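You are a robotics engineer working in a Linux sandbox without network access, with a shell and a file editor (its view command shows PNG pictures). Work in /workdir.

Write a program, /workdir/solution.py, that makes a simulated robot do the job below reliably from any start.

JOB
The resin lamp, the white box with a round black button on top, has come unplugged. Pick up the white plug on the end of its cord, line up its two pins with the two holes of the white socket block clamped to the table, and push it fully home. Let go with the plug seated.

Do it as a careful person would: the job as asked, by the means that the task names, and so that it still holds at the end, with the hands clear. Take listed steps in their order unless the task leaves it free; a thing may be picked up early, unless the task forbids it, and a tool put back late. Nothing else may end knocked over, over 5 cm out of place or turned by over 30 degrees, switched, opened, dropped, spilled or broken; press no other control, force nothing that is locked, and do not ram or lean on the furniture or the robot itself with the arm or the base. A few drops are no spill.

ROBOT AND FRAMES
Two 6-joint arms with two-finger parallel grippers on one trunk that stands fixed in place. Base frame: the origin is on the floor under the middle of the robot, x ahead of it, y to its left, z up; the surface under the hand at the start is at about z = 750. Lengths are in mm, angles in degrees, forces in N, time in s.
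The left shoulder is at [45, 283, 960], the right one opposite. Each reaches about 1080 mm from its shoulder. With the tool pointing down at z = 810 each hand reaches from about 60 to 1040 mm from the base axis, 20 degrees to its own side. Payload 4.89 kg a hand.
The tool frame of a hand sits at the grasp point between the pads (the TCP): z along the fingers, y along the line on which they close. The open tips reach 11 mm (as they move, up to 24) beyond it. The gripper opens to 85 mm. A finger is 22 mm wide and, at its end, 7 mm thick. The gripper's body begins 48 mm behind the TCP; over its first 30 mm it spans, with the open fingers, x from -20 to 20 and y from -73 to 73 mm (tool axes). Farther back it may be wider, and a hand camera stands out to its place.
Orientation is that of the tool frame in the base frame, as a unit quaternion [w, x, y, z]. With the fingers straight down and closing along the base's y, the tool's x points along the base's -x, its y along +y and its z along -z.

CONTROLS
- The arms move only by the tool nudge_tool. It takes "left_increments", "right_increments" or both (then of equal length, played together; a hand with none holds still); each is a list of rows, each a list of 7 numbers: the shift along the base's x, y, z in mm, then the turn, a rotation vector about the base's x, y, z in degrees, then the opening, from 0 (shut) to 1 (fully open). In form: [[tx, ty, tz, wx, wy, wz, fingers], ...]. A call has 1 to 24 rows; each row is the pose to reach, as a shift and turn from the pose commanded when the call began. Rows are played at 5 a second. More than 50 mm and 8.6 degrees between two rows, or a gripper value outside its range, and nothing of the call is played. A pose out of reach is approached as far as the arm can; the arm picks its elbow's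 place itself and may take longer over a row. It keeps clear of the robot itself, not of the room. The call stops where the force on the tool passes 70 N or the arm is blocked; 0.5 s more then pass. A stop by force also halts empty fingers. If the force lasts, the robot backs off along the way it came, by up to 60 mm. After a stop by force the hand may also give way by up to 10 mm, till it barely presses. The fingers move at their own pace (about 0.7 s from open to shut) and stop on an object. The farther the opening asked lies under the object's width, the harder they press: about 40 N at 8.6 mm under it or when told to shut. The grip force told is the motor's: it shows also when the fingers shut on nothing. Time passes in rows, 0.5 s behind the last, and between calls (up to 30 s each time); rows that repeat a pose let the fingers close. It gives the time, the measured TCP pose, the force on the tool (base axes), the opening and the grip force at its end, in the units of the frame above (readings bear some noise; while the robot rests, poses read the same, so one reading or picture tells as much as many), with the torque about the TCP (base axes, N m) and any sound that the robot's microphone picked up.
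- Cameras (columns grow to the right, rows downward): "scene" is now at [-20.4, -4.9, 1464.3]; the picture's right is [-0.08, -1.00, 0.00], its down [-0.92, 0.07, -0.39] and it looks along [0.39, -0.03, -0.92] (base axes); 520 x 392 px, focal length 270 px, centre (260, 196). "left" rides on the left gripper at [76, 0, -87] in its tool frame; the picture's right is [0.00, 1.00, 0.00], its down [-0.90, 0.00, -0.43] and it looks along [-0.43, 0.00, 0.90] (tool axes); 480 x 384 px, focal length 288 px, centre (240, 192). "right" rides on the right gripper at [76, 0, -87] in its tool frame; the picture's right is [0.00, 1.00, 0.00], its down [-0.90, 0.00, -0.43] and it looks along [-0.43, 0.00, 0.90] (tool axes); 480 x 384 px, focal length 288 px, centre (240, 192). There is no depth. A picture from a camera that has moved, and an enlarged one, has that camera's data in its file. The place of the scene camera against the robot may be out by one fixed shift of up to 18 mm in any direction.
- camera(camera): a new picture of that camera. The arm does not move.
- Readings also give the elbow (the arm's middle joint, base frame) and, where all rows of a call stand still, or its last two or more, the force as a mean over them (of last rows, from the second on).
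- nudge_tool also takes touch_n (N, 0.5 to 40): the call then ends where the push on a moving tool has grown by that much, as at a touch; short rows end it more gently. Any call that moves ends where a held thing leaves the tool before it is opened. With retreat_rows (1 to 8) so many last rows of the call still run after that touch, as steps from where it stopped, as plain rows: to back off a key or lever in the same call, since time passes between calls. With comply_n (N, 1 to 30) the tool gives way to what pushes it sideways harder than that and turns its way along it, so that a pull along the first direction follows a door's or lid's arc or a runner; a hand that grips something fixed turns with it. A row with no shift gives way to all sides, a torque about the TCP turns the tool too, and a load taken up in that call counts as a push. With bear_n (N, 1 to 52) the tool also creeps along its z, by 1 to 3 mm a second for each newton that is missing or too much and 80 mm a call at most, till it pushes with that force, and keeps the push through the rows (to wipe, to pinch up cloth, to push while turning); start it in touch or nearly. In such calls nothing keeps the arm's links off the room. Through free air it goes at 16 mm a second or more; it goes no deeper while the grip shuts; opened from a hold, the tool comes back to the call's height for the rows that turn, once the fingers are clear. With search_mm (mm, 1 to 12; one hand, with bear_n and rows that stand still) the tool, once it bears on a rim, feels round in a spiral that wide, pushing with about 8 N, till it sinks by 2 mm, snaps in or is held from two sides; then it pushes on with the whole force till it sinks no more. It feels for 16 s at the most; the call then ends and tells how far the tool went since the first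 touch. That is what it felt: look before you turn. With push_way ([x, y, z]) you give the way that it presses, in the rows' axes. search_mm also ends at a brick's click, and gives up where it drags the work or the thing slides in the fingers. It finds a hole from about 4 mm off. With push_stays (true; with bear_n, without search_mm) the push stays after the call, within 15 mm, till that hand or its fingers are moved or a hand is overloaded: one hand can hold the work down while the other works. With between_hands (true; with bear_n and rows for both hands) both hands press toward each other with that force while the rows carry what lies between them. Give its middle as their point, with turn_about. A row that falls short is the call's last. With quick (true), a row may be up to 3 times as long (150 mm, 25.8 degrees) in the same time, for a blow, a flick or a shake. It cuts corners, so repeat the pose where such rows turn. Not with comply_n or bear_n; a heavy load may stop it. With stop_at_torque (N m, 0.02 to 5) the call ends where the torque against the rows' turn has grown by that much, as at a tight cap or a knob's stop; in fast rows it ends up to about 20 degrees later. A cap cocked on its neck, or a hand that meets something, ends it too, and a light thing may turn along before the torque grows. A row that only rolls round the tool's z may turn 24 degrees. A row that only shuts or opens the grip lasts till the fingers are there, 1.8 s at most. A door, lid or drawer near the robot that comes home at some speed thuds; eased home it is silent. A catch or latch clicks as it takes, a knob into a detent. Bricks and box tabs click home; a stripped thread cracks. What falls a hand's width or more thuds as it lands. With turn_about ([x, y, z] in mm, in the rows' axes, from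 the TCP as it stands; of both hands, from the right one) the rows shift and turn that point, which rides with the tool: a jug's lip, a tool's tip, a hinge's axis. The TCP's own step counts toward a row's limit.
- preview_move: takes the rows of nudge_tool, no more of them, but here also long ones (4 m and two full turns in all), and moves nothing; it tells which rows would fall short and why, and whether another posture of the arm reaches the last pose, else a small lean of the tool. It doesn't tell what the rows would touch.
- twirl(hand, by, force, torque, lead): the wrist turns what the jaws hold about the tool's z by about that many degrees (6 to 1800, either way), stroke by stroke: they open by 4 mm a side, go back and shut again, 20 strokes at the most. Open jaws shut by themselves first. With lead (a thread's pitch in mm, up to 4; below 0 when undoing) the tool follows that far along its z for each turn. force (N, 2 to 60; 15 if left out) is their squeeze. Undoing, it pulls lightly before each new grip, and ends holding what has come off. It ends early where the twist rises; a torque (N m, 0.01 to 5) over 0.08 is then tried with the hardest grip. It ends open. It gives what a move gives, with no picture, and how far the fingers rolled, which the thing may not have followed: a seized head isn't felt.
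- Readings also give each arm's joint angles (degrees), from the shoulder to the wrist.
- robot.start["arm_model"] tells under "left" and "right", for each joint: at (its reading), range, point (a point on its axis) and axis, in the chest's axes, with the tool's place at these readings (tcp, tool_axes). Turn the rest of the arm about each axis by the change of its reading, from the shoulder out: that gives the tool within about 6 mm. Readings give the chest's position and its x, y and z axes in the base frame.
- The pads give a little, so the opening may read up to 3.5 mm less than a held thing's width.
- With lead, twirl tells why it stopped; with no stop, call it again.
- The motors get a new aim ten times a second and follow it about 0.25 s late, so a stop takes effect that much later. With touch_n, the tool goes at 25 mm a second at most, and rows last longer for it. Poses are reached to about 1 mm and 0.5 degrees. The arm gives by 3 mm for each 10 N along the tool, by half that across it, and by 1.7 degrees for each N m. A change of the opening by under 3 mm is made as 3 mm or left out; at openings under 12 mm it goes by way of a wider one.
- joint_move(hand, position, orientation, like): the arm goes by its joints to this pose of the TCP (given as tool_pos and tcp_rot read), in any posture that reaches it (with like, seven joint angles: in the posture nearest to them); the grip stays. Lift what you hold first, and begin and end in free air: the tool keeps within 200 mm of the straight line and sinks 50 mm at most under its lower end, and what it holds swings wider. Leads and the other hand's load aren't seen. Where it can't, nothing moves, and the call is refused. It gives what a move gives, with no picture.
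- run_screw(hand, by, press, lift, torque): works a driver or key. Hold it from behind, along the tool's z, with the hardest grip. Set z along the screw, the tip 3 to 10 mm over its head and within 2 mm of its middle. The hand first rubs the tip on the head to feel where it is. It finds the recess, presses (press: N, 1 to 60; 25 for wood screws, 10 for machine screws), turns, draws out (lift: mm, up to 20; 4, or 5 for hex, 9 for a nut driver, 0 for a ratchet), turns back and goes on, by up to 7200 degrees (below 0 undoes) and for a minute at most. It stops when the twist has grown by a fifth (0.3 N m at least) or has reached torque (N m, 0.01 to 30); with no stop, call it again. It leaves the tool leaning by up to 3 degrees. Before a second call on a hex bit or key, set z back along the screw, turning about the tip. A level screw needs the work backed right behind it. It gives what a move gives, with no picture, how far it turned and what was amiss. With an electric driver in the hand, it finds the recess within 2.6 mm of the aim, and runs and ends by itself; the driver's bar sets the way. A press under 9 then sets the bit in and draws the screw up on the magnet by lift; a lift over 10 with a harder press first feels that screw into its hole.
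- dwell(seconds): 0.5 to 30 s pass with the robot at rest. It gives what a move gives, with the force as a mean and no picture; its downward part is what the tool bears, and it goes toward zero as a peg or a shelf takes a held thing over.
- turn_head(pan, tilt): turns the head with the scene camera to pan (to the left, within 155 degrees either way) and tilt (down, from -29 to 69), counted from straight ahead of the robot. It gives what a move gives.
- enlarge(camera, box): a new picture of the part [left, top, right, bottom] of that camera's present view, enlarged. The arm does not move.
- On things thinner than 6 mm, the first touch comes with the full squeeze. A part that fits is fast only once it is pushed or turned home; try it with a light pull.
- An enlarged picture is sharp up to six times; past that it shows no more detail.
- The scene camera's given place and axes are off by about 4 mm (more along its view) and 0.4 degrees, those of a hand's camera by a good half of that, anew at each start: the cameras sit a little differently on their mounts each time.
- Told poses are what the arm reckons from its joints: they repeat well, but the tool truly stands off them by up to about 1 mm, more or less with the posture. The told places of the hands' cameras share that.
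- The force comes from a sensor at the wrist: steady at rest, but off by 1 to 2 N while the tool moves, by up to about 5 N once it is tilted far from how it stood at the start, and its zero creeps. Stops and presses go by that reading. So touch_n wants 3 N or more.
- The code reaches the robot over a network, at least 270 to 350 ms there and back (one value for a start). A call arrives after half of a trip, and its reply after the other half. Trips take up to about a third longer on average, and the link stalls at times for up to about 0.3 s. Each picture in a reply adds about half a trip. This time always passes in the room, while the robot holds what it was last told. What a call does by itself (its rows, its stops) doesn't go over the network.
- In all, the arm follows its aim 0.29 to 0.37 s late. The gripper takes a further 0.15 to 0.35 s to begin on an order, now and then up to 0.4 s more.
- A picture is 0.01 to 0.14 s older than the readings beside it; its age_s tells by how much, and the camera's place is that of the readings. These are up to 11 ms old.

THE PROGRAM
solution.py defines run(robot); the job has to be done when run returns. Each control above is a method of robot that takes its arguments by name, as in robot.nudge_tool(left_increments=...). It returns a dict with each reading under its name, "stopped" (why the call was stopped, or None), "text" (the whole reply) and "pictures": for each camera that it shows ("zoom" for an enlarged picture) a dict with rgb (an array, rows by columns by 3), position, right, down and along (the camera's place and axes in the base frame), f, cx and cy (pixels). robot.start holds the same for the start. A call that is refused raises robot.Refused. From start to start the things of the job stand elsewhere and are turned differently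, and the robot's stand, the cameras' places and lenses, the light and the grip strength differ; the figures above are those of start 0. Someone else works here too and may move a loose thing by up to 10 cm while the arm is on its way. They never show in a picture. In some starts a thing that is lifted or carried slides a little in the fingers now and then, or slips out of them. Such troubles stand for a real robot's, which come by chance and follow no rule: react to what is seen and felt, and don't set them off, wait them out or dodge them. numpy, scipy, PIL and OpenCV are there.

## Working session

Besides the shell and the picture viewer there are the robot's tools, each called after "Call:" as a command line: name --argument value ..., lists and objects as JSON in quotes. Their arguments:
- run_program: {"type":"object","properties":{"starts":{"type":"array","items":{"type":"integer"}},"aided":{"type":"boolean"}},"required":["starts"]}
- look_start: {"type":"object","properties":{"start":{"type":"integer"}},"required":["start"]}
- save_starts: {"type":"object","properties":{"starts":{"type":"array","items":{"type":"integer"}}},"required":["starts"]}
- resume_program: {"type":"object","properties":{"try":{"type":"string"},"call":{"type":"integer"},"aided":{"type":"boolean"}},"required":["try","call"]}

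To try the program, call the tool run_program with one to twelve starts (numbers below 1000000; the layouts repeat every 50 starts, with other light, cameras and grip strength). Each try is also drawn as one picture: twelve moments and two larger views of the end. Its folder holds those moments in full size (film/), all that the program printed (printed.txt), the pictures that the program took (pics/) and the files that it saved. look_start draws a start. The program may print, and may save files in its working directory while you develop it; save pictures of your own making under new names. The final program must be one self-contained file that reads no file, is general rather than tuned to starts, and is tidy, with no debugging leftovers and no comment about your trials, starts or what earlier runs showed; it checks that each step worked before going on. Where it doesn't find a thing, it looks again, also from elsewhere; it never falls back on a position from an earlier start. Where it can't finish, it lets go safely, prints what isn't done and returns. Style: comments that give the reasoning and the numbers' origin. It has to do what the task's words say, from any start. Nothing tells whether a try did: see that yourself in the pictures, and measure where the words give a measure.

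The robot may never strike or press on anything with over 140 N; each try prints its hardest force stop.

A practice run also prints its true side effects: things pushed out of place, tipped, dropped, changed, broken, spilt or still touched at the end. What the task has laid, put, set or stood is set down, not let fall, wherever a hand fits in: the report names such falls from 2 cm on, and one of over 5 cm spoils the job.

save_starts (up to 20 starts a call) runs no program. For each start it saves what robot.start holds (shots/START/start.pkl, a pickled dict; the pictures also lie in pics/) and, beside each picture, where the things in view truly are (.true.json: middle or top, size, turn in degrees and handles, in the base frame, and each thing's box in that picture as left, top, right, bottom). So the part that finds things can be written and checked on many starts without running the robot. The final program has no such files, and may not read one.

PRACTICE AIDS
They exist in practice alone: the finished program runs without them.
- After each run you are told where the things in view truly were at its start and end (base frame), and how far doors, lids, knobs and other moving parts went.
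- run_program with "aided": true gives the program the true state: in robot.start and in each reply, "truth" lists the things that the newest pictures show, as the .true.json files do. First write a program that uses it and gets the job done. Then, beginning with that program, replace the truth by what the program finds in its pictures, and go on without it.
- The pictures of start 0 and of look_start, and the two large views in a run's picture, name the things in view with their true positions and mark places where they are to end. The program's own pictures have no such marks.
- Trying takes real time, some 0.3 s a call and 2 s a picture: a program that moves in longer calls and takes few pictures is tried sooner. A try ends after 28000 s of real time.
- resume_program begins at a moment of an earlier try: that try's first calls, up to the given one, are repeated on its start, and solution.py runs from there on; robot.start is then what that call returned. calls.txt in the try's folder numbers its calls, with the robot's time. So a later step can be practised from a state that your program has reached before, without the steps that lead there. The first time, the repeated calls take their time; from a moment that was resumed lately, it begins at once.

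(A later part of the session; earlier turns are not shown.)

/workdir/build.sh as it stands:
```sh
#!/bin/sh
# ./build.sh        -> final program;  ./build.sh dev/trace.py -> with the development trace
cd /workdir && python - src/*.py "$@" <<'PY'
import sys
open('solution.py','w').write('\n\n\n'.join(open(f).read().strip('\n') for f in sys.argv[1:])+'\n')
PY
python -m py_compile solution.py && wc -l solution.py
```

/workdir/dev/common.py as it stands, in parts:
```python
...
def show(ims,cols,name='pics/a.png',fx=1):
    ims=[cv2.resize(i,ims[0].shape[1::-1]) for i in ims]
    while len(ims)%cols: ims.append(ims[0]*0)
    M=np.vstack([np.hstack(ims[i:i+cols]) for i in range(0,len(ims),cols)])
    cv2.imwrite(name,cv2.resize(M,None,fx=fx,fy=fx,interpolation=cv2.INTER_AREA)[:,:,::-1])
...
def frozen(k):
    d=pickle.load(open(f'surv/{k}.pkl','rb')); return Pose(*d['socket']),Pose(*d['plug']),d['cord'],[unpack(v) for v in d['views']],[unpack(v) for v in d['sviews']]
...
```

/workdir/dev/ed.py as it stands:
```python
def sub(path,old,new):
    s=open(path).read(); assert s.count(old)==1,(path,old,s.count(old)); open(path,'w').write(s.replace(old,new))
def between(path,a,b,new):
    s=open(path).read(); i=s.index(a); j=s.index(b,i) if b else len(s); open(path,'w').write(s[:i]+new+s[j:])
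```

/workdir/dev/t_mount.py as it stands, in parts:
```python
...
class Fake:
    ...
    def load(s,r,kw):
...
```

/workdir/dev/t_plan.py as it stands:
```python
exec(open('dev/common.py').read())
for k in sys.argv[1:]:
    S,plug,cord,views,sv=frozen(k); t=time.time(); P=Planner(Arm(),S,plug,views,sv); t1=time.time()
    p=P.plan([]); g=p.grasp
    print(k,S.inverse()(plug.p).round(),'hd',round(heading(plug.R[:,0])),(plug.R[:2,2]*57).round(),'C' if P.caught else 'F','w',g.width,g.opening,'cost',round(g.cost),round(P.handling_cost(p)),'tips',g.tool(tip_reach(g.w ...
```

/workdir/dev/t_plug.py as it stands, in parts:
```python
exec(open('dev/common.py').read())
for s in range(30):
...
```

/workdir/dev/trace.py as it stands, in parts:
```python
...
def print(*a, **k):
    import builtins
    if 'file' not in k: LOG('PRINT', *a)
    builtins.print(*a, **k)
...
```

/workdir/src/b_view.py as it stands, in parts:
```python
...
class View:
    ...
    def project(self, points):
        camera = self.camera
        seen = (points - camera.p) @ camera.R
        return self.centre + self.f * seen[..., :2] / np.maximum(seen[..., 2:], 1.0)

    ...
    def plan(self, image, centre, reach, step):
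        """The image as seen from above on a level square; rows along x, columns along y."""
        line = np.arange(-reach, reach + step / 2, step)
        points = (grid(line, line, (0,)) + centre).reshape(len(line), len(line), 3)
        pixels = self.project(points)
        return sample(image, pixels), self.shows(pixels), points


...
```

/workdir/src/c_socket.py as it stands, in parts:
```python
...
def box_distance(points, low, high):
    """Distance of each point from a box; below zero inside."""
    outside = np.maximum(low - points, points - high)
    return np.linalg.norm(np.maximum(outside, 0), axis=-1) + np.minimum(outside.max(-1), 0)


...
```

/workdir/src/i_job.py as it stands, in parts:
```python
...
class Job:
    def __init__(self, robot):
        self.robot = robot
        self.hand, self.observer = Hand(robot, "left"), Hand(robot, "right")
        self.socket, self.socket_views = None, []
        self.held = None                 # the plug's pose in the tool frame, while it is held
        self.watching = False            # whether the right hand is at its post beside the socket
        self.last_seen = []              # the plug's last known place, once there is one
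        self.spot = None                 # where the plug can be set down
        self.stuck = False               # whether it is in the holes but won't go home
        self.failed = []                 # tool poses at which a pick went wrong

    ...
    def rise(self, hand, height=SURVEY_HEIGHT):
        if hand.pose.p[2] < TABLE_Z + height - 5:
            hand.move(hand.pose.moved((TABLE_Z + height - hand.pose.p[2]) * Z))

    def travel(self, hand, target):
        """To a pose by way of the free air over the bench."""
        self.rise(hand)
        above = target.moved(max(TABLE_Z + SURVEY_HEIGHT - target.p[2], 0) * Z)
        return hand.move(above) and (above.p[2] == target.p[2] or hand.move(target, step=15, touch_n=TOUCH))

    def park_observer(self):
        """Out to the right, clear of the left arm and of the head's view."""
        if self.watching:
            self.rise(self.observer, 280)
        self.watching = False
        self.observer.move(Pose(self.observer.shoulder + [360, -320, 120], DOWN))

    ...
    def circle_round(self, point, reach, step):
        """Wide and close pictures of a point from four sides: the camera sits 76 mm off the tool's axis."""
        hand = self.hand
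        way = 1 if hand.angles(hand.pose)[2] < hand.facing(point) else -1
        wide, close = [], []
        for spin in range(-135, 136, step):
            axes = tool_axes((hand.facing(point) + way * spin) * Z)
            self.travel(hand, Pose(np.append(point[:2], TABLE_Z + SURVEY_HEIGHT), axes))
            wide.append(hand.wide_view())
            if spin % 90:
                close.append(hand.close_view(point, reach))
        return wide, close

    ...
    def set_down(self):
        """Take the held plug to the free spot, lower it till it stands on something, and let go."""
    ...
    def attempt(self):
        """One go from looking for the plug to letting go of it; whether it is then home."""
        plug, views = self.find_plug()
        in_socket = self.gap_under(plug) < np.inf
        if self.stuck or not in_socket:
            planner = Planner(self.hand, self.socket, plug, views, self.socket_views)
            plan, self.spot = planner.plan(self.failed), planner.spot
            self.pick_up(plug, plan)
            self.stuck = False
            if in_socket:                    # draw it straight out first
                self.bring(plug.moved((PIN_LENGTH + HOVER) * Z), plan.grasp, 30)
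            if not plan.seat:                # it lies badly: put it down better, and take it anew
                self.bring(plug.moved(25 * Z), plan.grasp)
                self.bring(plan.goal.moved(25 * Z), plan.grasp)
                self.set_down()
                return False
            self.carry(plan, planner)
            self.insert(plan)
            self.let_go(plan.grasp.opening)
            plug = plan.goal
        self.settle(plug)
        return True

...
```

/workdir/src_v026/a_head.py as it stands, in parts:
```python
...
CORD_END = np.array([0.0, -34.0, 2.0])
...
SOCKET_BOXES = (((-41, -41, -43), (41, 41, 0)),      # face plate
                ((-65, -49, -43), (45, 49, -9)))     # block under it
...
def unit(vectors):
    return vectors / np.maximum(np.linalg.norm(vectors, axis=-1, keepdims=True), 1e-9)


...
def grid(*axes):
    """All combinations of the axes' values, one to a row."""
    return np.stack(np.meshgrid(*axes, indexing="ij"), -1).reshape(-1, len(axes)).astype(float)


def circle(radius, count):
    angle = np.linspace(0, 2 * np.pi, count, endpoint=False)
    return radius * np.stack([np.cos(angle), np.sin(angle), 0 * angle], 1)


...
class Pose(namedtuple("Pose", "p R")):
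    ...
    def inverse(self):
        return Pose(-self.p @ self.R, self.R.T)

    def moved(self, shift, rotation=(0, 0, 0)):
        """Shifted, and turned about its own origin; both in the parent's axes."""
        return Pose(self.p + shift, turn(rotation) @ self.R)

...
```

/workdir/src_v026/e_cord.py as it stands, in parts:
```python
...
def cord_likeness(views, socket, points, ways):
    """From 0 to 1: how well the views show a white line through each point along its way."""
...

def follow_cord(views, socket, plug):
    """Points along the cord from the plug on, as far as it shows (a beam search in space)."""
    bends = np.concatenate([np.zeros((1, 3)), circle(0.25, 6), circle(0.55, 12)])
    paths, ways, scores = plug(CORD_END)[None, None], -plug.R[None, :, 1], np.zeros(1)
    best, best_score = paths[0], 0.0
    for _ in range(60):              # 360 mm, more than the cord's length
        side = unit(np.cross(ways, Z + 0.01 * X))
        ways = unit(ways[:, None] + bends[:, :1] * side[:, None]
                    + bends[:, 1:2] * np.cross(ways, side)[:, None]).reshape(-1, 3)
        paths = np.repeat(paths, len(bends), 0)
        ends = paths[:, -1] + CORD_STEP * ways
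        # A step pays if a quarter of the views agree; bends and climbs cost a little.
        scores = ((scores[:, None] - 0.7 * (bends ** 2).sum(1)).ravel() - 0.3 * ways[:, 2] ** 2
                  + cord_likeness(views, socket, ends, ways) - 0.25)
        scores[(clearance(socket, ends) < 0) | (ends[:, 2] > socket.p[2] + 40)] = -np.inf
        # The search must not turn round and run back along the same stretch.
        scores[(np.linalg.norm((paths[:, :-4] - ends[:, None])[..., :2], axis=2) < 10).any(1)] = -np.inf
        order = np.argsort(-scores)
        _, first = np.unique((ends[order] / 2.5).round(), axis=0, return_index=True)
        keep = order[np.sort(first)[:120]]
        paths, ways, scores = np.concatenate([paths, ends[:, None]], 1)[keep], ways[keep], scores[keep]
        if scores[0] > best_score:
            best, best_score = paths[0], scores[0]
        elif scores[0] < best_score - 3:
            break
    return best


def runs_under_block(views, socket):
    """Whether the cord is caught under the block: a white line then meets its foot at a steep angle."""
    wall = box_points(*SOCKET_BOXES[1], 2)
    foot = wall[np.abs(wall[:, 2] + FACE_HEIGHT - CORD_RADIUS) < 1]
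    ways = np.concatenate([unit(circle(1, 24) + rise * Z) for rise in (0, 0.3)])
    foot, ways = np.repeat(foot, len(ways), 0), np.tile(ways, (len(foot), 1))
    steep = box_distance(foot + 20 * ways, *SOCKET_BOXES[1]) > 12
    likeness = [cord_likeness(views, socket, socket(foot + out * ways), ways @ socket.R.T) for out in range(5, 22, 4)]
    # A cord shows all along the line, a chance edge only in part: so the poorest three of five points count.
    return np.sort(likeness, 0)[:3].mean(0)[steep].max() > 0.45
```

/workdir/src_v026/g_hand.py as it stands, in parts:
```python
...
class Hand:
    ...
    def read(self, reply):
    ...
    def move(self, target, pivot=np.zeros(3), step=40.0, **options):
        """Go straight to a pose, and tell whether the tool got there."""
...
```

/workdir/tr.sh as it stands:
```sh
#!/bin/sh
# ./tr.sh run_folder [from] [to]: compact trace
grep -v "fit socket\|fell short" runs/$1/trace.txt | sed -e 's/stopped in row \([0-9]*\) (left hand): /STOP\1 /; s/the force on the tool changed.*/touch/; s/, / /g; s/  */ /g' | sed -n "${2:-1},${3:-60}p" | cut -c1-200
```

```bash
cd /workdir && nproc && ls dev && grep -l "def pack\|imencode" dev/*.py && cat dev/freeze.py 2>/dev/null; ls -d runs/0{1[5-9],2[0-9],30}_* | while read d; do [ -f $d/replies.pkl ] && echo -n "${d#runs/} "; done
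```

```text
2
cal0.py
cal1.py
cal2.py
cal3.py
common.py
drop.py
ed.py
false.py
freeze.py
grips.py
pics.py
prev.py
replay.py
stuck.py
t_40.py
t_cord.py
t_dsm.py
t_find.py
t_flip.py
t_grip.py
t_mount.py
t_mount2.py
t_near.py
t_one.py
t_opts.py
t_over.py
t_plan.py
t_plug.py
t_room.py
t_route.py
t_slide.py
t_slide2.py
t_sock.py
t_socket.py
t_stub.py
trace.py
dev/freeze.py
dev/trace.py
"""python dev/freeze.py runs/NNN_startK ...: keeps the first survey of each try in surv/K.pkl"""
exec(open('dev/replay.py').read())
def pack(v): return dict(png=cv2.imencode('.png',v.rgb)[1],told=tuple(v.told),mount=v.mount.copy(),f=v.f,centre=v.centre,unhidden=cv2.imencode('.png',v.unhidden)[1])
for f in sys.argv[1:]:
    try: j,plug,views=surveyed(f)
    except (End,Trouble) as e: print(f,'no survey',e); continue
    cord=follow_cord(views+j.socket_views,j.socket,plug)
    pickle.dump(dict(socket=tuple(j.socket),plug=tuple(plug),cord=cord,views=[pack(v) for v in views],sviews=[pack(v) for v in j.socket_views]),open('surv/%d.pkl'%(int(f.split('start')[1])%50),'wb'))
015_start0 015_start11 015_start12 015_start14 015_start6 015_start7 015_start8 015_start9 016_start62 016_start65 016_start66 016_start67 016_start69 016_start70 016_start71 016_start72 016_start73 016_start75 016_start77 016_start78 017_start11 017_start78 018_start50 018_start52 018_start53 018_start56 018_start58 018_start60 019_start60 020_start54 020_start55 020_start56 020_start57 020_start59 020_start60 021_start0 022_start0 022_start10 022_start19 022_start2 022_start26 022_start5 023_start104 023_start105 023_start110 023_start113 023_start118 023_start119 023_start124 023_start126 023_start129 023_start169 024_start205 024_start210 024_start216 024_start218 024_start219 024_start269 025_start204 025_start207 025_start211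 025_start219 025_start224 025_start319 028_start138 028_start146 028_start34 028_start40 028_start42 028_start90 029_start1030 029_start10949 029_start11027 029_start12128 029_start2131 029_start3235 029_start4339 029_start5441 029_start6543 029_start7644 029_start8747 029_start9848 030_start20001 030_start21003 030_start22005 030_start23008 030_start24009 030_start25012 030_start26014 030_start27015 030_start28017 030_start29019 030_start30020 030_start31023 
```

```bash
cd /workdir && sed -i "s#'surv/%d.pkl'%(int(f.split('start')\[1\])%50)#'surv/s%s.pkl'%f.split('start')[1]#" dev/freeze.py && export OMP_NUM_THREADS=1 && (ls -d runs/02[89]_* runs/030_* runs/025_* runs/024_* | xargs -n 7 -P 2 python dev/freeze.py) 2>&1 | tail; ls surv | tr '\n' ' '; cat dev/t_cord.py
```

```text
0.pkl 10.pkl 11.pkl 12.pkl 13.pkl 14.pkl 18.pkl 19.pkl 2.pkl 24.pkl 26.pkl 3.pkl 4.pkl 5.pkl 6.pkl 7.pkl 8.pkl 9.pkl flip.pkl grips.pkl s1030.pkl s10949.pkl s11027.pkl s12128.pkl s138.pkl s146.pkl s20001.pkl s204.pkl s205.pkl s207.pkl s210.pkl s21003.pkl s211.pkl s2131.pkl s216.pkl s218.pkl s219.pkl s22005.pkl s224.pkl s23008.pkl s24009.pkl s25012.pkl s26014.pkl s269.pkl s27015.pkl s28017.pkl s29019.pkl s30020.pkl s31023.pkl s319.pkl s3235.pkl s34.pkl s40.pkl s42.pkl s4339.pkl s5441.pkl s6543.pkl s7644.pkl s8747.pkl s90.pkl s9848.pkl slide.pkl """python dev/t_cord.py folder..: draws the followed cord on two wide views"""
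exec(open('dev/replay.py').read())
ims=[]
for f in sys.argv[1:]:
    j,plug,views=surveyed('runs/'+f); cord=follow_cord(views+j.socket_views,j.socket,plug)
    print(f,len(cord)*6); print(j.socket.inverse()(cord)[::3].round().astype(int).tolist())
    for v in (views[0],views[3],views[-1]):
        im=cv2.resize(v.rgb,None,fx=2,fy=2,interpolation=cv2.INTER_CUBIC)
        for q in v.project(cord): cv2.circle(im,tuple(int(a) for a in q*2+.5),2,(255,0,0),-1)
        c=np.clip((v.project(cord).mean(0)*2).astype(int)-[240,192],0,[480,384]); ims.append(im[c[1]:c[1]+384,c[0]:c[0]+480])
show(ims,3)
```

```bash
cd /workdir && cat > dev/t_cord2.py <<'EOF'
exec(open('dev/common.py').read())
src=open('src/e_cord.py').read()
a=src.index('def follow_cord'); b=src.index('def runs_under_block')
new=src[a:b].replace('def follow_cord','def follow2').replace(
"    paths, ways, scores = plug(CORD_END)[None, None], -plug.R[None, :, 1], np.zeros(1)\n",
"""    ways = unit(grid(*[(-1, 0, 1)] * 3)[np.arange(27) != 13])
    scores = -PEN * (1 + ways[:, 1])
    paths, ways = np.tile(plug(CORD_END), (len(ways), 1, 1)), ways @ plug.R.T
""")
PEN=0.5
exec(new)
ims=[]
for k in sys.argv[1:]:
    S,plug,cord,views,sv=frozen(k); c1=follow_cord(views+sv,S,plug); c2=follow2(views+sv,S,plug)
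    d=KDTree(c1).query(c2)[0]; e=KDTree(c2).query(c1)[0]
    first=lambda c: round(np.degrees(np.arccos(-unit(c[min(3,len(c)-1)]-c[0])@plug.R[:,1])))
    print(k,len(c1)*6,len(c2)*6,'first',first(c1),first(c2),'apart',round(d.max()),round(e.max()),'under',runs_under_block(views+sv,S), '<<<' if max(d.max(),e.max())>10 else '',flush=True)
    if max(d.max(),e.max())>10:
        for v in (views[0],views[3],views[5]):
            im=cv2.resize(v.rgb,None,fx=2,fy=2,interpolation=cv2.INTER_CUBIC)
            for c,col in ((c1,(255,0,0)),(c2,(0,0,255))):
                for q in v.project(c): cv2.circle(im,tuple(int(a) for a in q*2+.5),2,col,-1)
            c=np.clip((v.project(plug.p)*2).astype(int)-[200,150],0,[560,468]); im=im[c[1]:c[1]+300,c[0]:c[0]+400].copy(); cv2.putText(im,k,(4,18),0,.6,(255,255,0),2); ims.append(im)
if ims: show(ims,3,'pics/c_%s.png'%sys.argv[1])
EOF
export OMP_NUM_THREADS=1; ls surv | grep -E "^s?[0-9]+.pkl" | sed 's/.pkl//' | xargs -n 30 -P 2 python dev/t_cord2.py 2>&1 | sort; ls pics/c_*
```

```text
0 108 108 first 9 9 apart 0 0 under True 
10 306 318 first 16 40 apart 9 8 under False 
11 318 324 first 44 51 apart 6 4 under False 
12 342 120 first 55 138 apart 22 134 under True <<<
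13 30 30 first 0 0 apart 0 0 under True 
14 30 36 first 12 17 apart 8 4 under True 
18 318 318 first 14 32 apart 6 6 under False 
19 318 318 first 40 45 apart 5 5 under False 
2 318 318 first 38 46 apart 5 5 under False 
24 312 312 first 52 56 apart 4 4 under False 
26 114 114 first 24 24 apart 0 0 under True 
3 312 312 first 26 26 apart 0 0 under False 
4 102 108 first 43 55 apart 8 7 under True 
5 312 312 first 34 45 apart 7 7 under False 
6 318 318 first 37 37 apart 3 3 under False 
7 318 318 first 27 27 apart 0 0 under False 
8 30 102 first 12 17 apart 55 7 under True <<<
9 318 318 first 30 30 apart 0 0 under False 
s1030 312 312 first 24 24 apart 0 0 under False 
s10949 312 312 first 50 50 apart 7 7 under False 
s11027 36 36 first 17 17 apart 0 0 under True 
s12128 312 306 first 27 25 apart 5 5 under False 
s138 366 366 first 25 25 apart 0 0 under False 
s146 318 312 first 38 32 apart 6 6 under False 
s20001 36 42 first 22 20 apart 7 4 under True 
s204 108 108 first 47 44 apart 5 5 under True 
s205 318 318 first 25 37 apart 5 5 under False 
s207 306 312 first 19 25 apart 5 5 under False 
s210 312 312 first 27 27 apart 8 8 under False 
s21003 306 312 first 26 34 apart 8 8 under False 
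s211 318 318 first 44 52 apart 6 6 under False 
s2131 312 312 first 14 26 apart 6 6 under False 
s216 312 318 first 31 39 apart 5 5 under False 
s218 312 318 first 9 26 apart 6 6 under False 
s219 318 312 first 40 46 apart 4 4 under False 
s22005 312 312 first 32 37 apart 8 8 under False 
s224 312 318 first 52 61 apart 9 8 under False 
s23008 108 108 first 16 16 apart 0 0 under True 
s24009 312 312 first 30 30 apart 0 0 under False 
s25012 210 120 first 54 133 apart 40 132 under True <<<
s26014 30 30 first 16 16 apart 0 0 under True 
s269 318 312 first 46 46 apart 7 7 under False 
s27015 138 138 first 35 37 apart 4 4 under False 
s28017 312 318 first 22 58 apart 12 11 under False <<<
s29019 318 318 first 36 42 apart 6 6 under False 
s30020 108 108 first 9 9 apart 0 0 under True 
s31023 108 108 first 16 16 apart 0 0 under True 
s319 318 312 first 36 42 apart 7 7 under False 
s3235 294 186 first 51 54 apart 127 122 under False <<<
s34 318 318 first 37 34 apart 7 7 under False 
s40 252 252 first 33 54 apart 7 7 under False 
s42 312 312 first 26 30 apart 5 5 under False 
s4339 312 312 first 21 21 apart 0 0 under False 
s5441 318 318 first 27 49 apart 8 8 under False 
s6543 312 312 first 46 46 apart 7 7 under False 
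s7644 312 318 first 29 34 apart 7 7 under False 
s8747 312 312 first 33 43 apart 4 4 under False 
s90 252 258 first 35 62 apart 11 11 under False <<<
s9848 312 312 first 36 34 apart 5 5 under False 
pics/c_0.png
pics/c_s211.png
```

View /workdir/pics/c_s211.png

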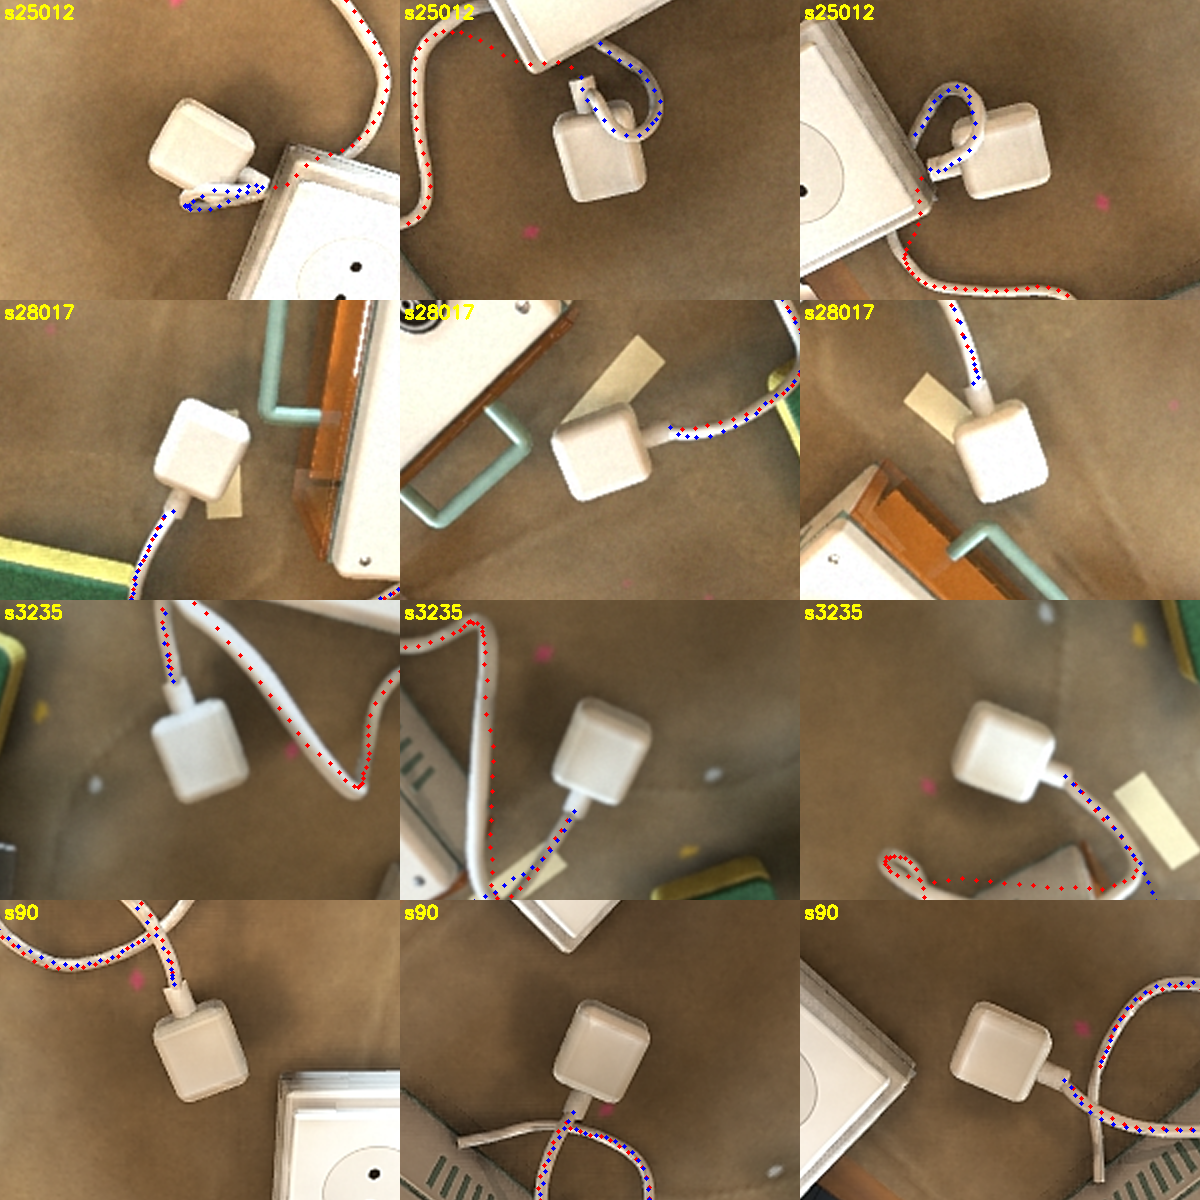

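View /workdir/pics/c_0.png

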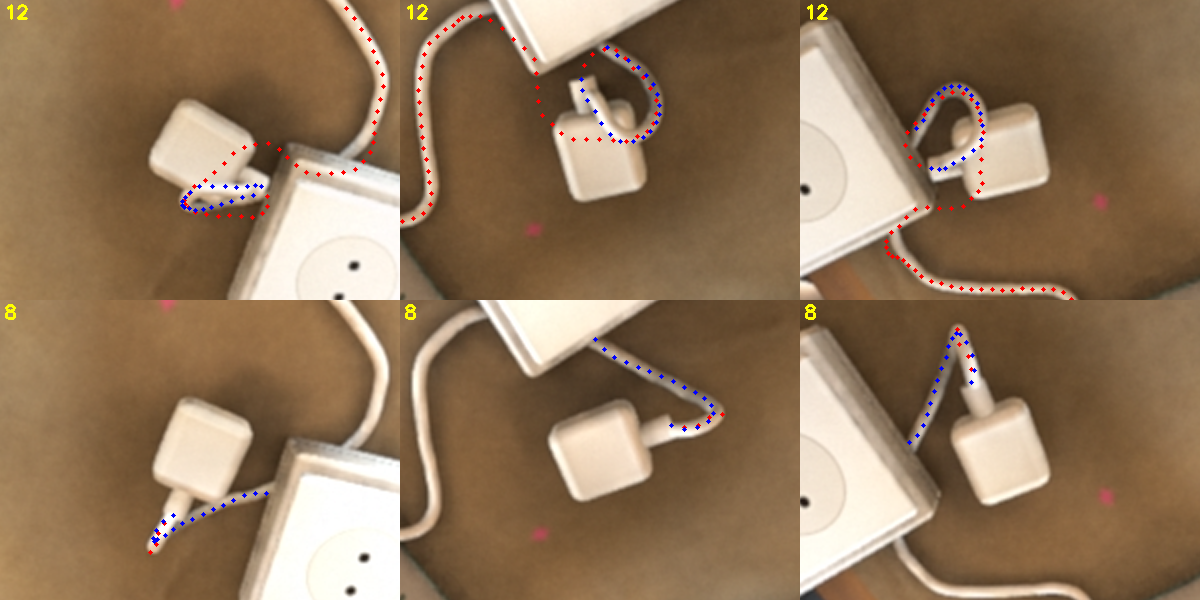

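```bash
cd /workdir && sed -i "s/^PEN=0.5/import os\nPEN=float(os.environ.get('PEN',0.5)); new=new.replace('[:120]','[:%s]'%os.environ.get('BEAM',120))/" dev/t_cord2.py && export OMP_NUM_THREADS=1; for c in "0.5 250" "1.0 120" "1.0 250" "0.7 400"; do set -- $c; echo "PEN $1 BEAM $2"; (time PEN=$1 BEAM=$2 python dev/t_cord2.py 12 s25012 8 s3235 13 14 s11027 s20001 s26014 s90 s138) 2>&1 | grep -v "^$\|user\|sys"; done
```

```text
PEN 0.5 BEAM 250
12 342 114 first 55 138 apart 21 134 under True <<<
s25012 210 342 first 54 81 apart 39 10 under True <<<
8 30 102 first 12 17 apart 55 7 under True <<<
s3235 294 186 first 51 54 apart 130 122 under False <<<
13 30 30 first 0 0 apart 0 0 under True 
14 30 36 first 12 17 apart 8 4 under True 
s11027 36 36 first 17 17 apart 0 0 under True 
s20001 36 42 first 22 20 apart 7 4 under True 
s26014 30 30 first 16 16 apart 0 0 under True 
s90 252 258 first 35 62 apart 11 11 under False <<<
s138 366 366 first 25 25 apart 0 0 under False 
real	0m34.565s
PEN 1.0 BEAM 120
12 342 120 first 55 131 apart 26 134 under True <<<
s25012 210 342 first 54 81 apart 39 12 under True <<<
8 30 30 first 12 12 apart 0 0 under True 
s3235 294 180 first 51 32 apart 126 121 under False <<<
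13 30 30 first 0 0 apart 0 0 under True 
14 30 36 first 12 17 apart 8 4 under True 
s11027 36 36 first 17 17 apart 0 0 under True 
s20001 36 36 first 22 22 apart 0 0 under True 
s26014 30 30 first 16 16 apart 0 0 under True 
s90 252 258 first 35 62 apart 11 11 under False <<<
s138 366 366 first 25 25 apart 0 0 under False 
real	0m24.780s
PEN 1.0 BEAM 250
12 342 114 first 55 148 apart 19 134 under True <<<
s25012 210 348 first 54 77 apart 39 10 under True <<<
8 30 30 first 12 12 apart 0 0 under True 
s3235 294 198 first 51 32 apart 125 121 under False <<<
13 30 30 first 0 0 apart 0 0 under True 
14 30 36 first 12 17 apart 8 4 under True 
s11027 36 36 first 17 17 apart 0 0 under True 
s20001 36 36 first 22 22 apart 0 0 under True 
s26014 30 30 first 16 16 apart 0 0 under True 
s90 252 258 first 35 62 apart 11 11 under False <<<
s138 366 366 first 25 25 apart 0 0 under False 
real	0m33.804s
PEN 0.7 BEAM 400
12 342 120 first 55 138 apart 19 134 under True <<<
s25012 210 114 first 54 143 apart 37 132 under True <<<
8 30 102 first 12 17 apart 55 7 under True <<<
s3235 294 198 first 51 32 apart 125 121 under False <<<
13 30 30 first 0 0 apart 0 0 under True 
14 30 36 first 12 17 apart 8 4 under True 
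s11027 36 36 first 17 17 apart 0 0 under True 
s20001 36 36 first 22 22 apart 0 0 under True 
s26014 30 30 first 16 16 apart 0 0 under True 
s90 252 258 first 35 62 apart 11 11 under False <<<
s138 366 366 first 25 25 apart 0 0 under False 
real	0m42.094s
```

```bash
cd /workdir && cat > /tmp/t.py <<'EOF'
import sys; sys.argv=['x']
exec(open('dev/t_cord2.py').read())
S,plug,cord,views,sv=frozen('s3235'); c1=follow_cord(views+sv,S,plug); c2=follow2(views+sv,S,plug)
print(S.inverse()(plug.p)); 
for c in (c1,c2):
    l=cord_likeness(views+sv,S,c[1:],unit(np.diff(c,axis=0)))
    print(' '.join(f'({p[0]:.0f},{p[1]:.0f},{p[2]:.0f}|{x:.1f})' for p,x in zip(S.inverse()(c[1:]),l)))
ims=[]
for v in views[:7:2]+sv[:2]:
    im=cv2.resize(v.rgb,None,fx=1,fy=1,interpolation=cv2.INTER_CUBIC)
    for c,col in ((c1,(255,0,0)),(c2,(0,0,255))):
        for q in v.project(c): cv2.circle(im,tuple(int(a) for a in q+.5),1,col,-1)
    ims.append(im)
show(ims,3)
EOF
python /tmp/t.py
```

```text
[168.72 -91.76 -12.01]
(191,-125,-13|1.0) (192,-128,-9|1.0) (193,-132,-4|1.0) (194,-136,1|0.9) (196,-140,5|0.7) (198,-144,8|0.4) (199,-149,11|0.2) (200,-154,14|0.2) (200,-159,18|0.5) (198,-161,24|0.5) (196,-160,29|0.6) (192,-158,33|0.5) (188,-155,36|0.6) (183,-153,39|0.4) (178,-150,39|0.4) (173,-146,39|0.3) (168,-143,40|0.4) (163,-139,40|0.3) (158,-136,40|0.3) (154,-132,40|0.3) (149,-129,40|0.3) (144,-125,40|0.2) (139,-121,39|0.2) (134,-118,39|0.2) (129,-115,39|0.3) (123,-113,39|0.3) (118,-110,38|0.6) (114,-107,35|0.8) (109,-105,33|1.0) (105,-103,28|0.9) (103,-103,23|0.9) (100,-103,17|0.9) (99,-104,12|0.7) (97,-104,6|0.7) (95,-106,1|0.7) (94,-109,-5|0.8) (92,-110,-10|0.9) (92,-113,-16|1.0) (92,-116,-20|1.0) (92,-120,-25|0.9) (91,-124,-29|0.9) (91,-130,-30|0.7) (89,-136,-30|0.8) (88,-142,-30|0.8) (85,-147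,-30|0.8) (82,-152,-29|1.0) (78,-157,-27|1.0) (75,-161,-26|0.7)
(190,-123,-10|1.0) (192,-126,-6|0.9) (193,-131,-2|1.0) (196,-136,0|0.8) (197,-142,1|0.7) (198,-148,3|0.3) (199,-153,2|0.3) (198,-159,2|0.5) (199,-165,2|0.1) (200,-171,2|0.1) (200,-177,2|0.0) (199,-183,2|0.1) (199,-189,2|0.0) (198,-195,2|0.0) (199,-201,2|0.0) (200,-207,2|0.0) (200,-213,2|0.2) (202,-218,3|0.6) (203,-224,3|0.7) (205,-230,3|0.9) (205,-236,3|0.8) (205,-242,2|0.7) (205,-248,1|0.8) (205,-254,1|0.8) (205,-260,0|0.8) (206,-265,-1|0.8) (207,-271,-2|0.8) (206,-277,-3|0.7) (203,-282,-6|0.7) (198,-284,-8|0.7)
```

View /workdir/pics/a.png

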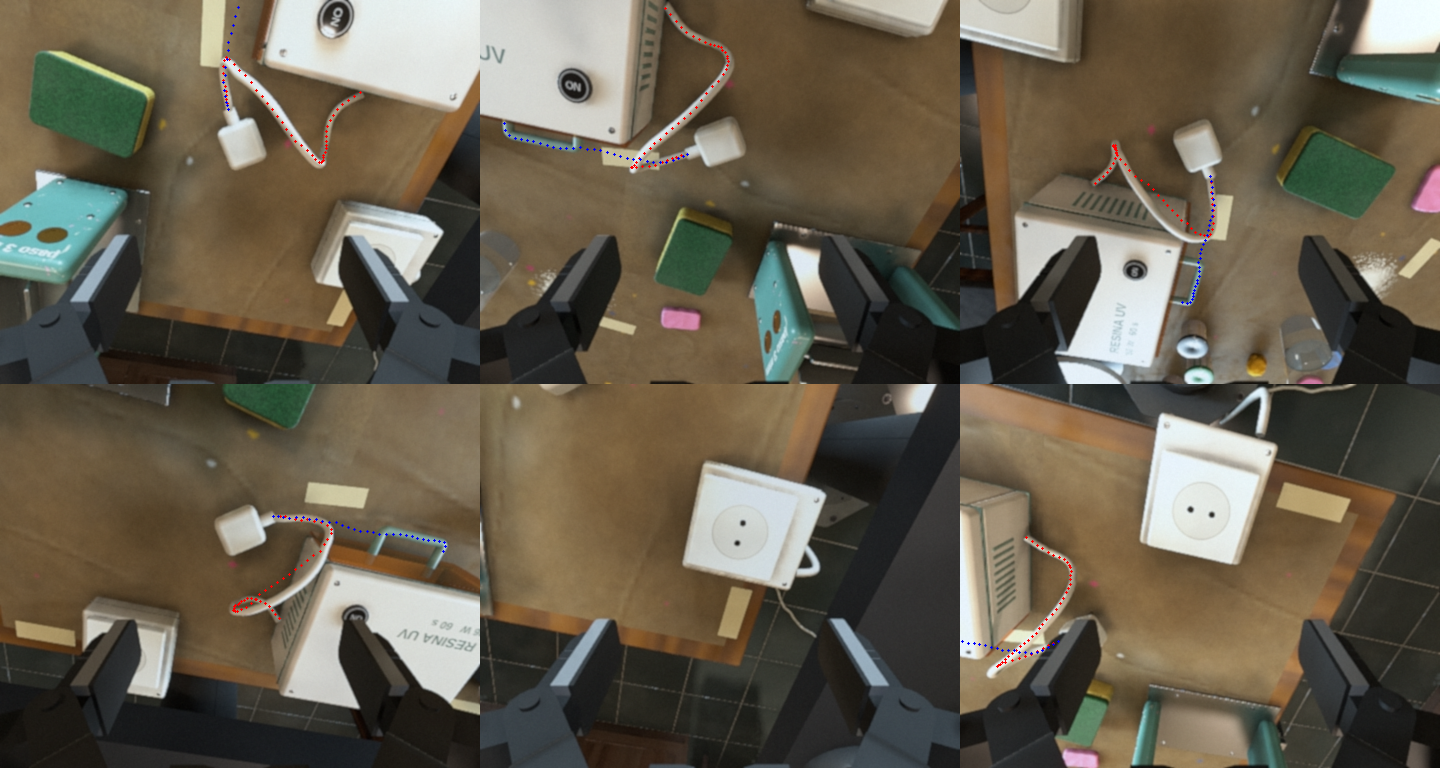

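```bash
cd /workdir && cat > dev/t_cord3.py <<'EOF'
exec(open('dev/common.py').read())
src=open('src/e_cord.py').read()
a=src.index('def follow_cord'); b=src.index('def runs_under_block')
def variant(pen,beam,cap,zw,climb):
    new=src[a:b].replace('def follow_cord','def f').replace(
"    paths, ways, scores = plug(CORD_END)[None, None], -plug.R[None, :, 1], np.zeros(1)\n",
f"""    ways = unit(grid(*[(-1, 0, 1)] * 3)[np.arange(27) != 13])
    scores = -{pen} * (1 + ways[:, 1])
    paths, ways = np.tile(plug(CORD_END), (len(ways), 1, 1)), ways @ plug.R.T
""").replace('[:120]',f'[:{beam}]').replace('+ 40)',f'+ {cap})').replace('[..., :2], axis=2)',f' * [1, 1, {zw}], axis=2)').replace('0.3 * ways',f'{climb} * ways')
    g=dict(globals()); exec(new,g); return g['f']
V=[follow_cord,variant(.5,120,80,.5,.3),variant(.5,200,80,.5,.3),variant(.7,200,80,.4,.2),variant(.5,200,80,.0,.3)]
for k in sys.argv[1:]:
    S,plug,cord,views,sv=frozen(k); out=[]
    for f in V:
        c=f(views+sv,S,plug); e=S.inverse()(c[-1]); d=np.linalg.norm(e-[75,-163,-27]); blk=box_distance(e[None],*SOCKET_BOXES[1])[0]
        out.append('%3d %-14s'%(len(c)*6,'lamp' if d<20 else 'block' if blk<12 else str(e.round().astype(int).tolist()).replace(' ','')))
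    print('%-7s'%k,'|'.join(out),flush=True)
EOF
export OMP_NUM_THREADS=1; ls surv | grep -E "^s?[0-9]+.pkl" | sed 's/.pkl//' | xargs -n 30 -P 2 python dev/t_cord3.py 2>&1 | sort | awk '{n=gsub(/lamp/,"lamp"); if(n==5){ok++} else print} END{print ok" all lamp"}'
```

```text
0       108 block         |108 block         |108 block         |108 block         |108 block         
12      342 lamp          |120 block         |114 block         |126 block         |114 block         
13       30 [88,-49,-9]   | 30 [88,-49,-9]   | 30 [88,-49,-9]   | 30 [88,-49,-9]   | 30 [88,-49,-9]   
14       30 [95,18,-7]    |108 block         |108 block         |102 block         | 36 [94,20,-14]   
26      114 block         |114 block         |114 block         |114 block         |114 block         
4       102 block         |108 block         |108 block         |102 block         |108 block         
5       312 lamp          |312 lamp          |360 [73,-130,-8]  |360 [73,-130,-8]  |354 [71,-136,-5]  
8        30 [101,16,-7]   |102 block         |102 block         |102 block         |102 block         
s11027   36 [75,21,-14]   |108 block         |108 block         |108 block         | 36 [75,21,-14]   
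s138    366 [75,-121,-6]  |366 [75,-121,-6]  |366 [75,-121,-6]  |366 [78,-118,-14] |366 [75,-121,-6]  
s20001   36 [74,21,-9]    |108 block         |108 block         |114 block         | 42 [76,22,-16]   
s204    108 block         |108 block         |108 block         |114 block         |108 block         
s211    318 lamp          |318 lamp          |318 lamp          |366 [84,-119,3]   |318 lamp          
s23008  108 block         |108 block         |108 block         |102 block         |108 block         
s25012  210 lamp          |120 block         |312 lamp          |354 lamp          |342 lamp          
s26014   30 [94,17,-6]    | 30 [94,17,-6]    | 30 [94,17,-6]    |120 block         | 30 [94,17,-6]    
s27015  138 [86,-9,-14]   |318 lamp          |318 lamp          |318 lamp          |138 [86,-11,-11]  
s30020  108 block         |108 block         |108 block         |108 block         |108 block         
s31023  108 block         |108 block         |108 block         |108 block         |108 block         
s3235   294 lamp          |186 [198,-284,-8] |318 lamp          |318 lamp          |318 lamp          
s40     252 [112,-117,-38]|318 lamp          |318 lamp          |324 lamp          |252 [114,-119,-43]
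s42     312 lamp          |312 lamp          |312 lamp          |354 [66,-135,4]   |312 lamp          
s90     252 [111,-120,-42]|324 lamp          |324 lamp          |318 lamp          |258 [114,-118,-41]
36 all lamp
```

```bash
cd /workdir && cp -r src src_v030 && export OMP_NUM_THREADS=1 && (ls surv | grep -E "^s?[0-9]+.pkl" | sed 's/.pkl//' | xargs -n 30 -P 2 python dev/t_plan.py 2>&1 | sed 's/ t [0-9. ]*$//' | sort > /tmp/plan_old.txt) && python - <<'EOF'
exec(open('dev/ed.py').read())
p='src/e_cord.py'
sub(p,"""    paths, ways, scores = plug(CORD_END)[None, None], -plug.R[None, :, 1], np.zeros(1)
    best, best_score = paths[0], 0.0
    for _ in range(60):              # 360 mm, more than the cord's length
""","""    # The cord mostly leaves the sleeve straight on, but it may be kinked there, even backward.
    ways = unit(np.delete(grid(*[(-1, 0, 1)] * 3), 13, 0))
    paths, ways, scores = np.tile(plug(CORD_END), (len(ways), 1, 1)), ways @ plug.R.T, -0.5 * (1 + ways[:, 1])
    best, best_score = paths[0], 0.0
    for _ in range(55):              # 330 mm, a little more than the cord's length
""")
sub(p,"(ends[:, 2] > socket.p[2] + 40)] = -np.inf","(ends[:, 2] > socket.p[2] + 80)] = -np.inf")
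sub(p,"""        # The search must not turn round and run back along the same stretch.
        scores[(np.linalg.norm((paths[:, :-4] - ends[:, None])[..., :2], axis=2) < 10).any(1)] = -np.inf
""","""        # The search must not run back along the same stretch; heights are seen half as well as places.
        scores[(np.linalg.norm((paths[:, :-4] - ends[:, None]) * [1, 1, 0.5], axis=2) < 10).any(1)] = -np.inf
""")
sub(p,"[:120]]","[:200]]")
EOF
(ls surv | grep -E "^s?[0-9]+.pkl" | sed 's/.pkl//' | xargs -n 30 -P 2 python dev/t_plan.py 2>&1 | sed 's/ t [0-9. ]*$//' | sort > /tmp/plan_new.txt); diff /tmp/plan_old.txt /tmp/plan_new.txt | grep "^[<>]" | sed 's/  */ /g; s/\. / /g; s/\.\]/]/g' | sort -k2,2 -s | cut -c1-150
```

```text
< 4 [ 56 -73 -15] hd 172 [-41 -5] C w 40.0 54.0 cost 16 0 tips [-16 0 -5] pick [ 6 -31 -3] place [ 15 -0 -90] cord 0 True
> 4 [ 56 -73 -15] hd 172 [-41 -5] C w 40.0 54.0 cost 16 8 tips [-16 0 -5] pick [ 6 -31 -3] place [ 15 -0 -90] cord 0 True
< s25012 [ 88 -39 -12] hd -104 [-1 -3] C w 40.0 54.0 cost 12 15 tips [-17 0 -6] pick [ 3 -1 76] place [ 0 0 -90] cord 0 True
> s25012 [ 88 -39 -12] hd -104 [-1 -3] C w 36.0 58.0 cost 7 8 tips [ 0 7 -6] pick [ 3 -1 -14] place [ 0 0 -180] cord 0 True
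< s3235 [169 -92 -12] hd 35 [ 5 -6] F w 40.0 62.0 cost 8 7 tips [17 0 -6] pick [ 7 5 -145] place [ 0 0 -91] cord -1 True
> s3235 [169 -92 -12] hd 35 [ 5 -6] F w 40.0 62.0 cost 8 0 tips [17 0 -6] pick [ 7 5 35] place [ 0 0 89] cord -1 True
```

```bash
cd /workdir && grep "^12 " /tmp/plan_new.txt; ./tr.sh 030_start23008 3 34
```

```text
12 [ 88. -39. -12.] hd -103 [-2. -2.] C w 36.0 58.0 cost 7 0 tips [ 0.  7. -6.] pick [  2.  -2. -13.] place [   0.   -0. -180.] cord 0 True
 60.9 find_plug [393.4 71.4 782.7] [392.3 71. 780.8] hd170.5 z[-1. -1.5] 0.96
 60.9 plan caught True 108 bulge -73 w 40.0 62.0 cost 8.0 0.0 tips [-17.4 0. -6. ] pick [ 1.5 -1. -9.5] place [ -0. 0. -90.7] cord -1 True
 84.2 #42 l 8 {'touch_n': 6.0} [408.2 66.1 858.0] F [0.3 -0.4 0.2] T [0.05 0.03 0.01] w 62.4 0.1 
 84.2 fit plug_outlines 0.97 [-0.6 0.1 0.8] 
 88.3 #44 l 7 {'touch_n': 6.0} [408.2 67.7 798.7] F [0.7 0.2 0.8] T [-0.01 0.07 0.0] w 62.4 0.2 
 90.8 #45 l 1 {} [408.2 67.7 798.7] F [0.1 0.1 0.3] T [-0.01 0.01 0.01] w 39.9 40.2 
 90.8 grip 0.97 slid [-0.4 0. -0.2] [-0.6 -0.5 0. ] tips [ 87.7 -36.9 -42.1] tilt [ 0.1 -2.6] hd 170.4 
 94.9 #47 l 5 {'touch_n': 14} [375.4 65.0 846.4] F [0.8 -1.1 -3.9] T [-0.13 0.07 -0.01] w 40.3 40.6 
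 94.9 grip 0.98 slid [-2.6 -0.4 -9. ] [-1.3 5.6 -2.4] tips [ 60.7 -39.8 -3. ] tilt [-6.1 -2.1] hd 167.6 
 98.4 #49 l 13 {'touch_n': 14} [346.0 75.5 851.8] F [-0.9 -1.0 -4.1] T [-0.08 0.17 0.05] w 39.9 40.4 STOP10 touch
 98.4 grip 0.98 slid [ -9.5 0.1 -13.7] [-3.9 42. 0.7] tips [ 50.3 -41. 4.9] tilt [-21.5 29. ] hd 115.2 
 101.0 #51 l 3 {'touch_n': 14} [344.6 74.8 858.4] F [-2.5 -1.7 -7.1] T [-0.2 0.43 0.07] w 39.9 40.5 
 101.0 grip 0.97 slid [ -9.7 0.5 -14. ] [-2.7 42.3 0.2] tips [ 45.5 -35.2 10.5] tilt [-15.5 25. ] hd 107.8 
 104.2 #53 l 8 {'touch_n': 14} [332.9 83.5 848.8] F [-2.5 -1.7 -2.1] T [-0.18 -0.08 -0.13] w 39.9 40.8 
 104.2 grip 0.95 slid [-11. 0.8 -13.4] [-2.6 41.3 0.2] tips [27.7 -1.4 6.8] tilt [-0.4 -0.7] hd 88.9 
 109.2 #55 r 19 {} [310.6 -119.2 963.8] F [1.4 -0.9 0.6] T [0.08 0.1 0.14] w 85.3 0.1 ['right hand out of reach approached as far as the arm can: row 17 (row 17: the arm would meet the other arm; shor
 109.2 PRINT Starting over: the right hand did not get to where it sees the socket.
 110.7 #56 l 2 {'touch_n': 20} [332.8 83.5 848.8] F [-2.7 -1.6 -2.0] T [-0.21 -0.09 -0.15] w 39.9 40.3 
 112.0 #57 l 6 {'touch_n': 10} [332.8 83.5 848.8] F [-2.7 -1.6 -2.0] T [-0.21 -0.09 -0.15] w 39.9 40.3 ['left hand out of reach approached as far as the arm can: row 1 (row 1: the arm would meet the o
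 113.6 #58 l 12 {'touch_n': 5} [333.0 83.0 842.3] F [-2.0 -1.0 0.1] T [-0.17 -0.19 -0.15] w 39.9 40.6 STOP4 touch
 116.7 #60 l 5 {} [333.1 81.1 845.3] F [-1.4 -0.6 1.8] T [-0.06 -0.25 -0.16] w 56.1 0.2 ['left hand out of reach approached as far as the arm can: row 1 (row 1: the arm would meet the other arm; short
 117.8 #61 l 4 {} [333.2 81.1 845.2] F [-1.5 -0.4 1.6] T [-0.06 -0.26 -0.17] w 56.1 0.3 ['left hand out of reach approached as far as the arm can: row 1 (row 1: the arm would meet the other arm; short
 119.1 #62 r 3 {} [310.7 -119.3 987.6] F [1.0 -0.7 0.3] T [0.09 0.09 0.11] w 85.3 0.1 ['right hand out of reach approached as far as the arm can: row 1 (row 1: the arm would meet the other arm; short 
 130.5 look [343. 75. 830.] 0.93
 157.3 find_plug [342.7 74.9 829.8] [341.2 74.2 824.9] hd134.6 z[-4.4 9. ] 0.84
 157.3 plan caught True 30 bulge 4 w 36.0 58.0 cost 0.0 0.0 tips [ 0. 0. -6.] pick [ -9. -4.4 -135.7] place [ -0. 0. -180.7] cord -1 True
 174.6 #89 l 5 {'touch_n': 6.0} [335.2 86.1 901.0] F [1.0 0.1 -0.4] T [-0.04 0.15 -0.01] w 58.0 0.0 
 174.6 fit plug_outlines 0.88 [0.1 0.6 0.2] 
 178.7 #91 l 7 {'touch_n': 6.0} [340.4 78.1 842.0] F [0.9 -0.4 -0.1] T [0.03 0.15 0.0] w 58.0 0.0 
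 181.3 #92 l 1 {} [340.4 78.1 842.1] F [1.1 -0.4 -0.3] T [0.02 0.15 -0.02] w 35.9 40.6 
 181.3 grip 0.96 slid [1. 0.4 0. ] [ 1.6 0.6 -0. ] tips [ 38.2 -39.5 1.7] tilt [-2.8 10.1] hd 134.6 
 183.6 #94 l 2 {'touch_n': 14} [331.5 80.0 847.3] F [1.5 -0.4 -2.6] T [-0.07 0.21 -0.04] w 35.9 40.6 
```

```bash
cd /workdir && python - <<'EOF'
exec(open('dev/ed.py').read())
p='src/i_job.py'
sub(p,"""        if self.watching:
            self.rise(self.observer, 280)
        self.watching = False
""","""        if self.watching:                # first back along the fingers: up from the lamp, away from the other arm
            self.observer.move(self.observer.pose.moved(-120 * self.observer.pose.R[:, 2]))
        self.watching = False
""")
sub(p,"""        hand = self.hand
        if self.held is not None:
            self.set_down()
""","""        hand = self.hand
        self.park_observer()             # close by, it would bar some of the left hand's moves
        if self.held is not None:
            self.set_down()
""")
sub(p,"""        self.rise(hand)
        self.park_observer()

    def do(self):""","""        self.rise(hand)

    def do(self):""")
sub(p,"""            if not plan.seat:                # it lies badly: put it down better, and take it anew
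""","""            if not plan.seat:                # it lies badly: put it down better, and take it anew
                self.failed.append(plan.pick)    # should it fall back as it lay, another grasp gets its turn
""")
sub(p,"# tool poses at which a pick went wrong","# tool poses of picks that are not to be repeated")
EOF
cat > /tmp/t.py <<'EOF'
import pickle,numpy as np
from scipy.spatial.transform import Rotation
L=pickle.load(open('runs/030_start20001/replies.pkl','rb'))
for i,(n,k,r) in enumerate(L):
    if 'right_increments' in k:
        w,x,y,z=r['right_tcp_rot']; print(i,r['right_tool_pos'],Rotation.from_quat([x,y,z,w]).as_matrix()[:,2].round(2),r['right_elbow'])
EOF
python /tmp/t.py
```

```text
1 [405.2, -602.9, 1080.3] [ 0.  0. -1.] [-17.0, -323.9, 1366.9]
50 [302.1, -132.2, 954.8] [ 0.    0.68 -0.74] [-142.0, -405.1, 1333.9]
51 [303.3, -131.4, 924.3] [ 0.    0.68 -0.74] [-107.9, -407.2, 1350.1]
71 [302.3, -131.6, 1029.6] [ 0.    0.67 -0.74] [-182.1, -403.9, 1309.1]
72 [405.9, -602.5, 1079.8] [ 0.  0. -1.] [-15.9, -325.0, 1366.8]
```

```bash
cd /workdir && ./build.sh dev/trace.py
```

```text
1440 solution.py
```

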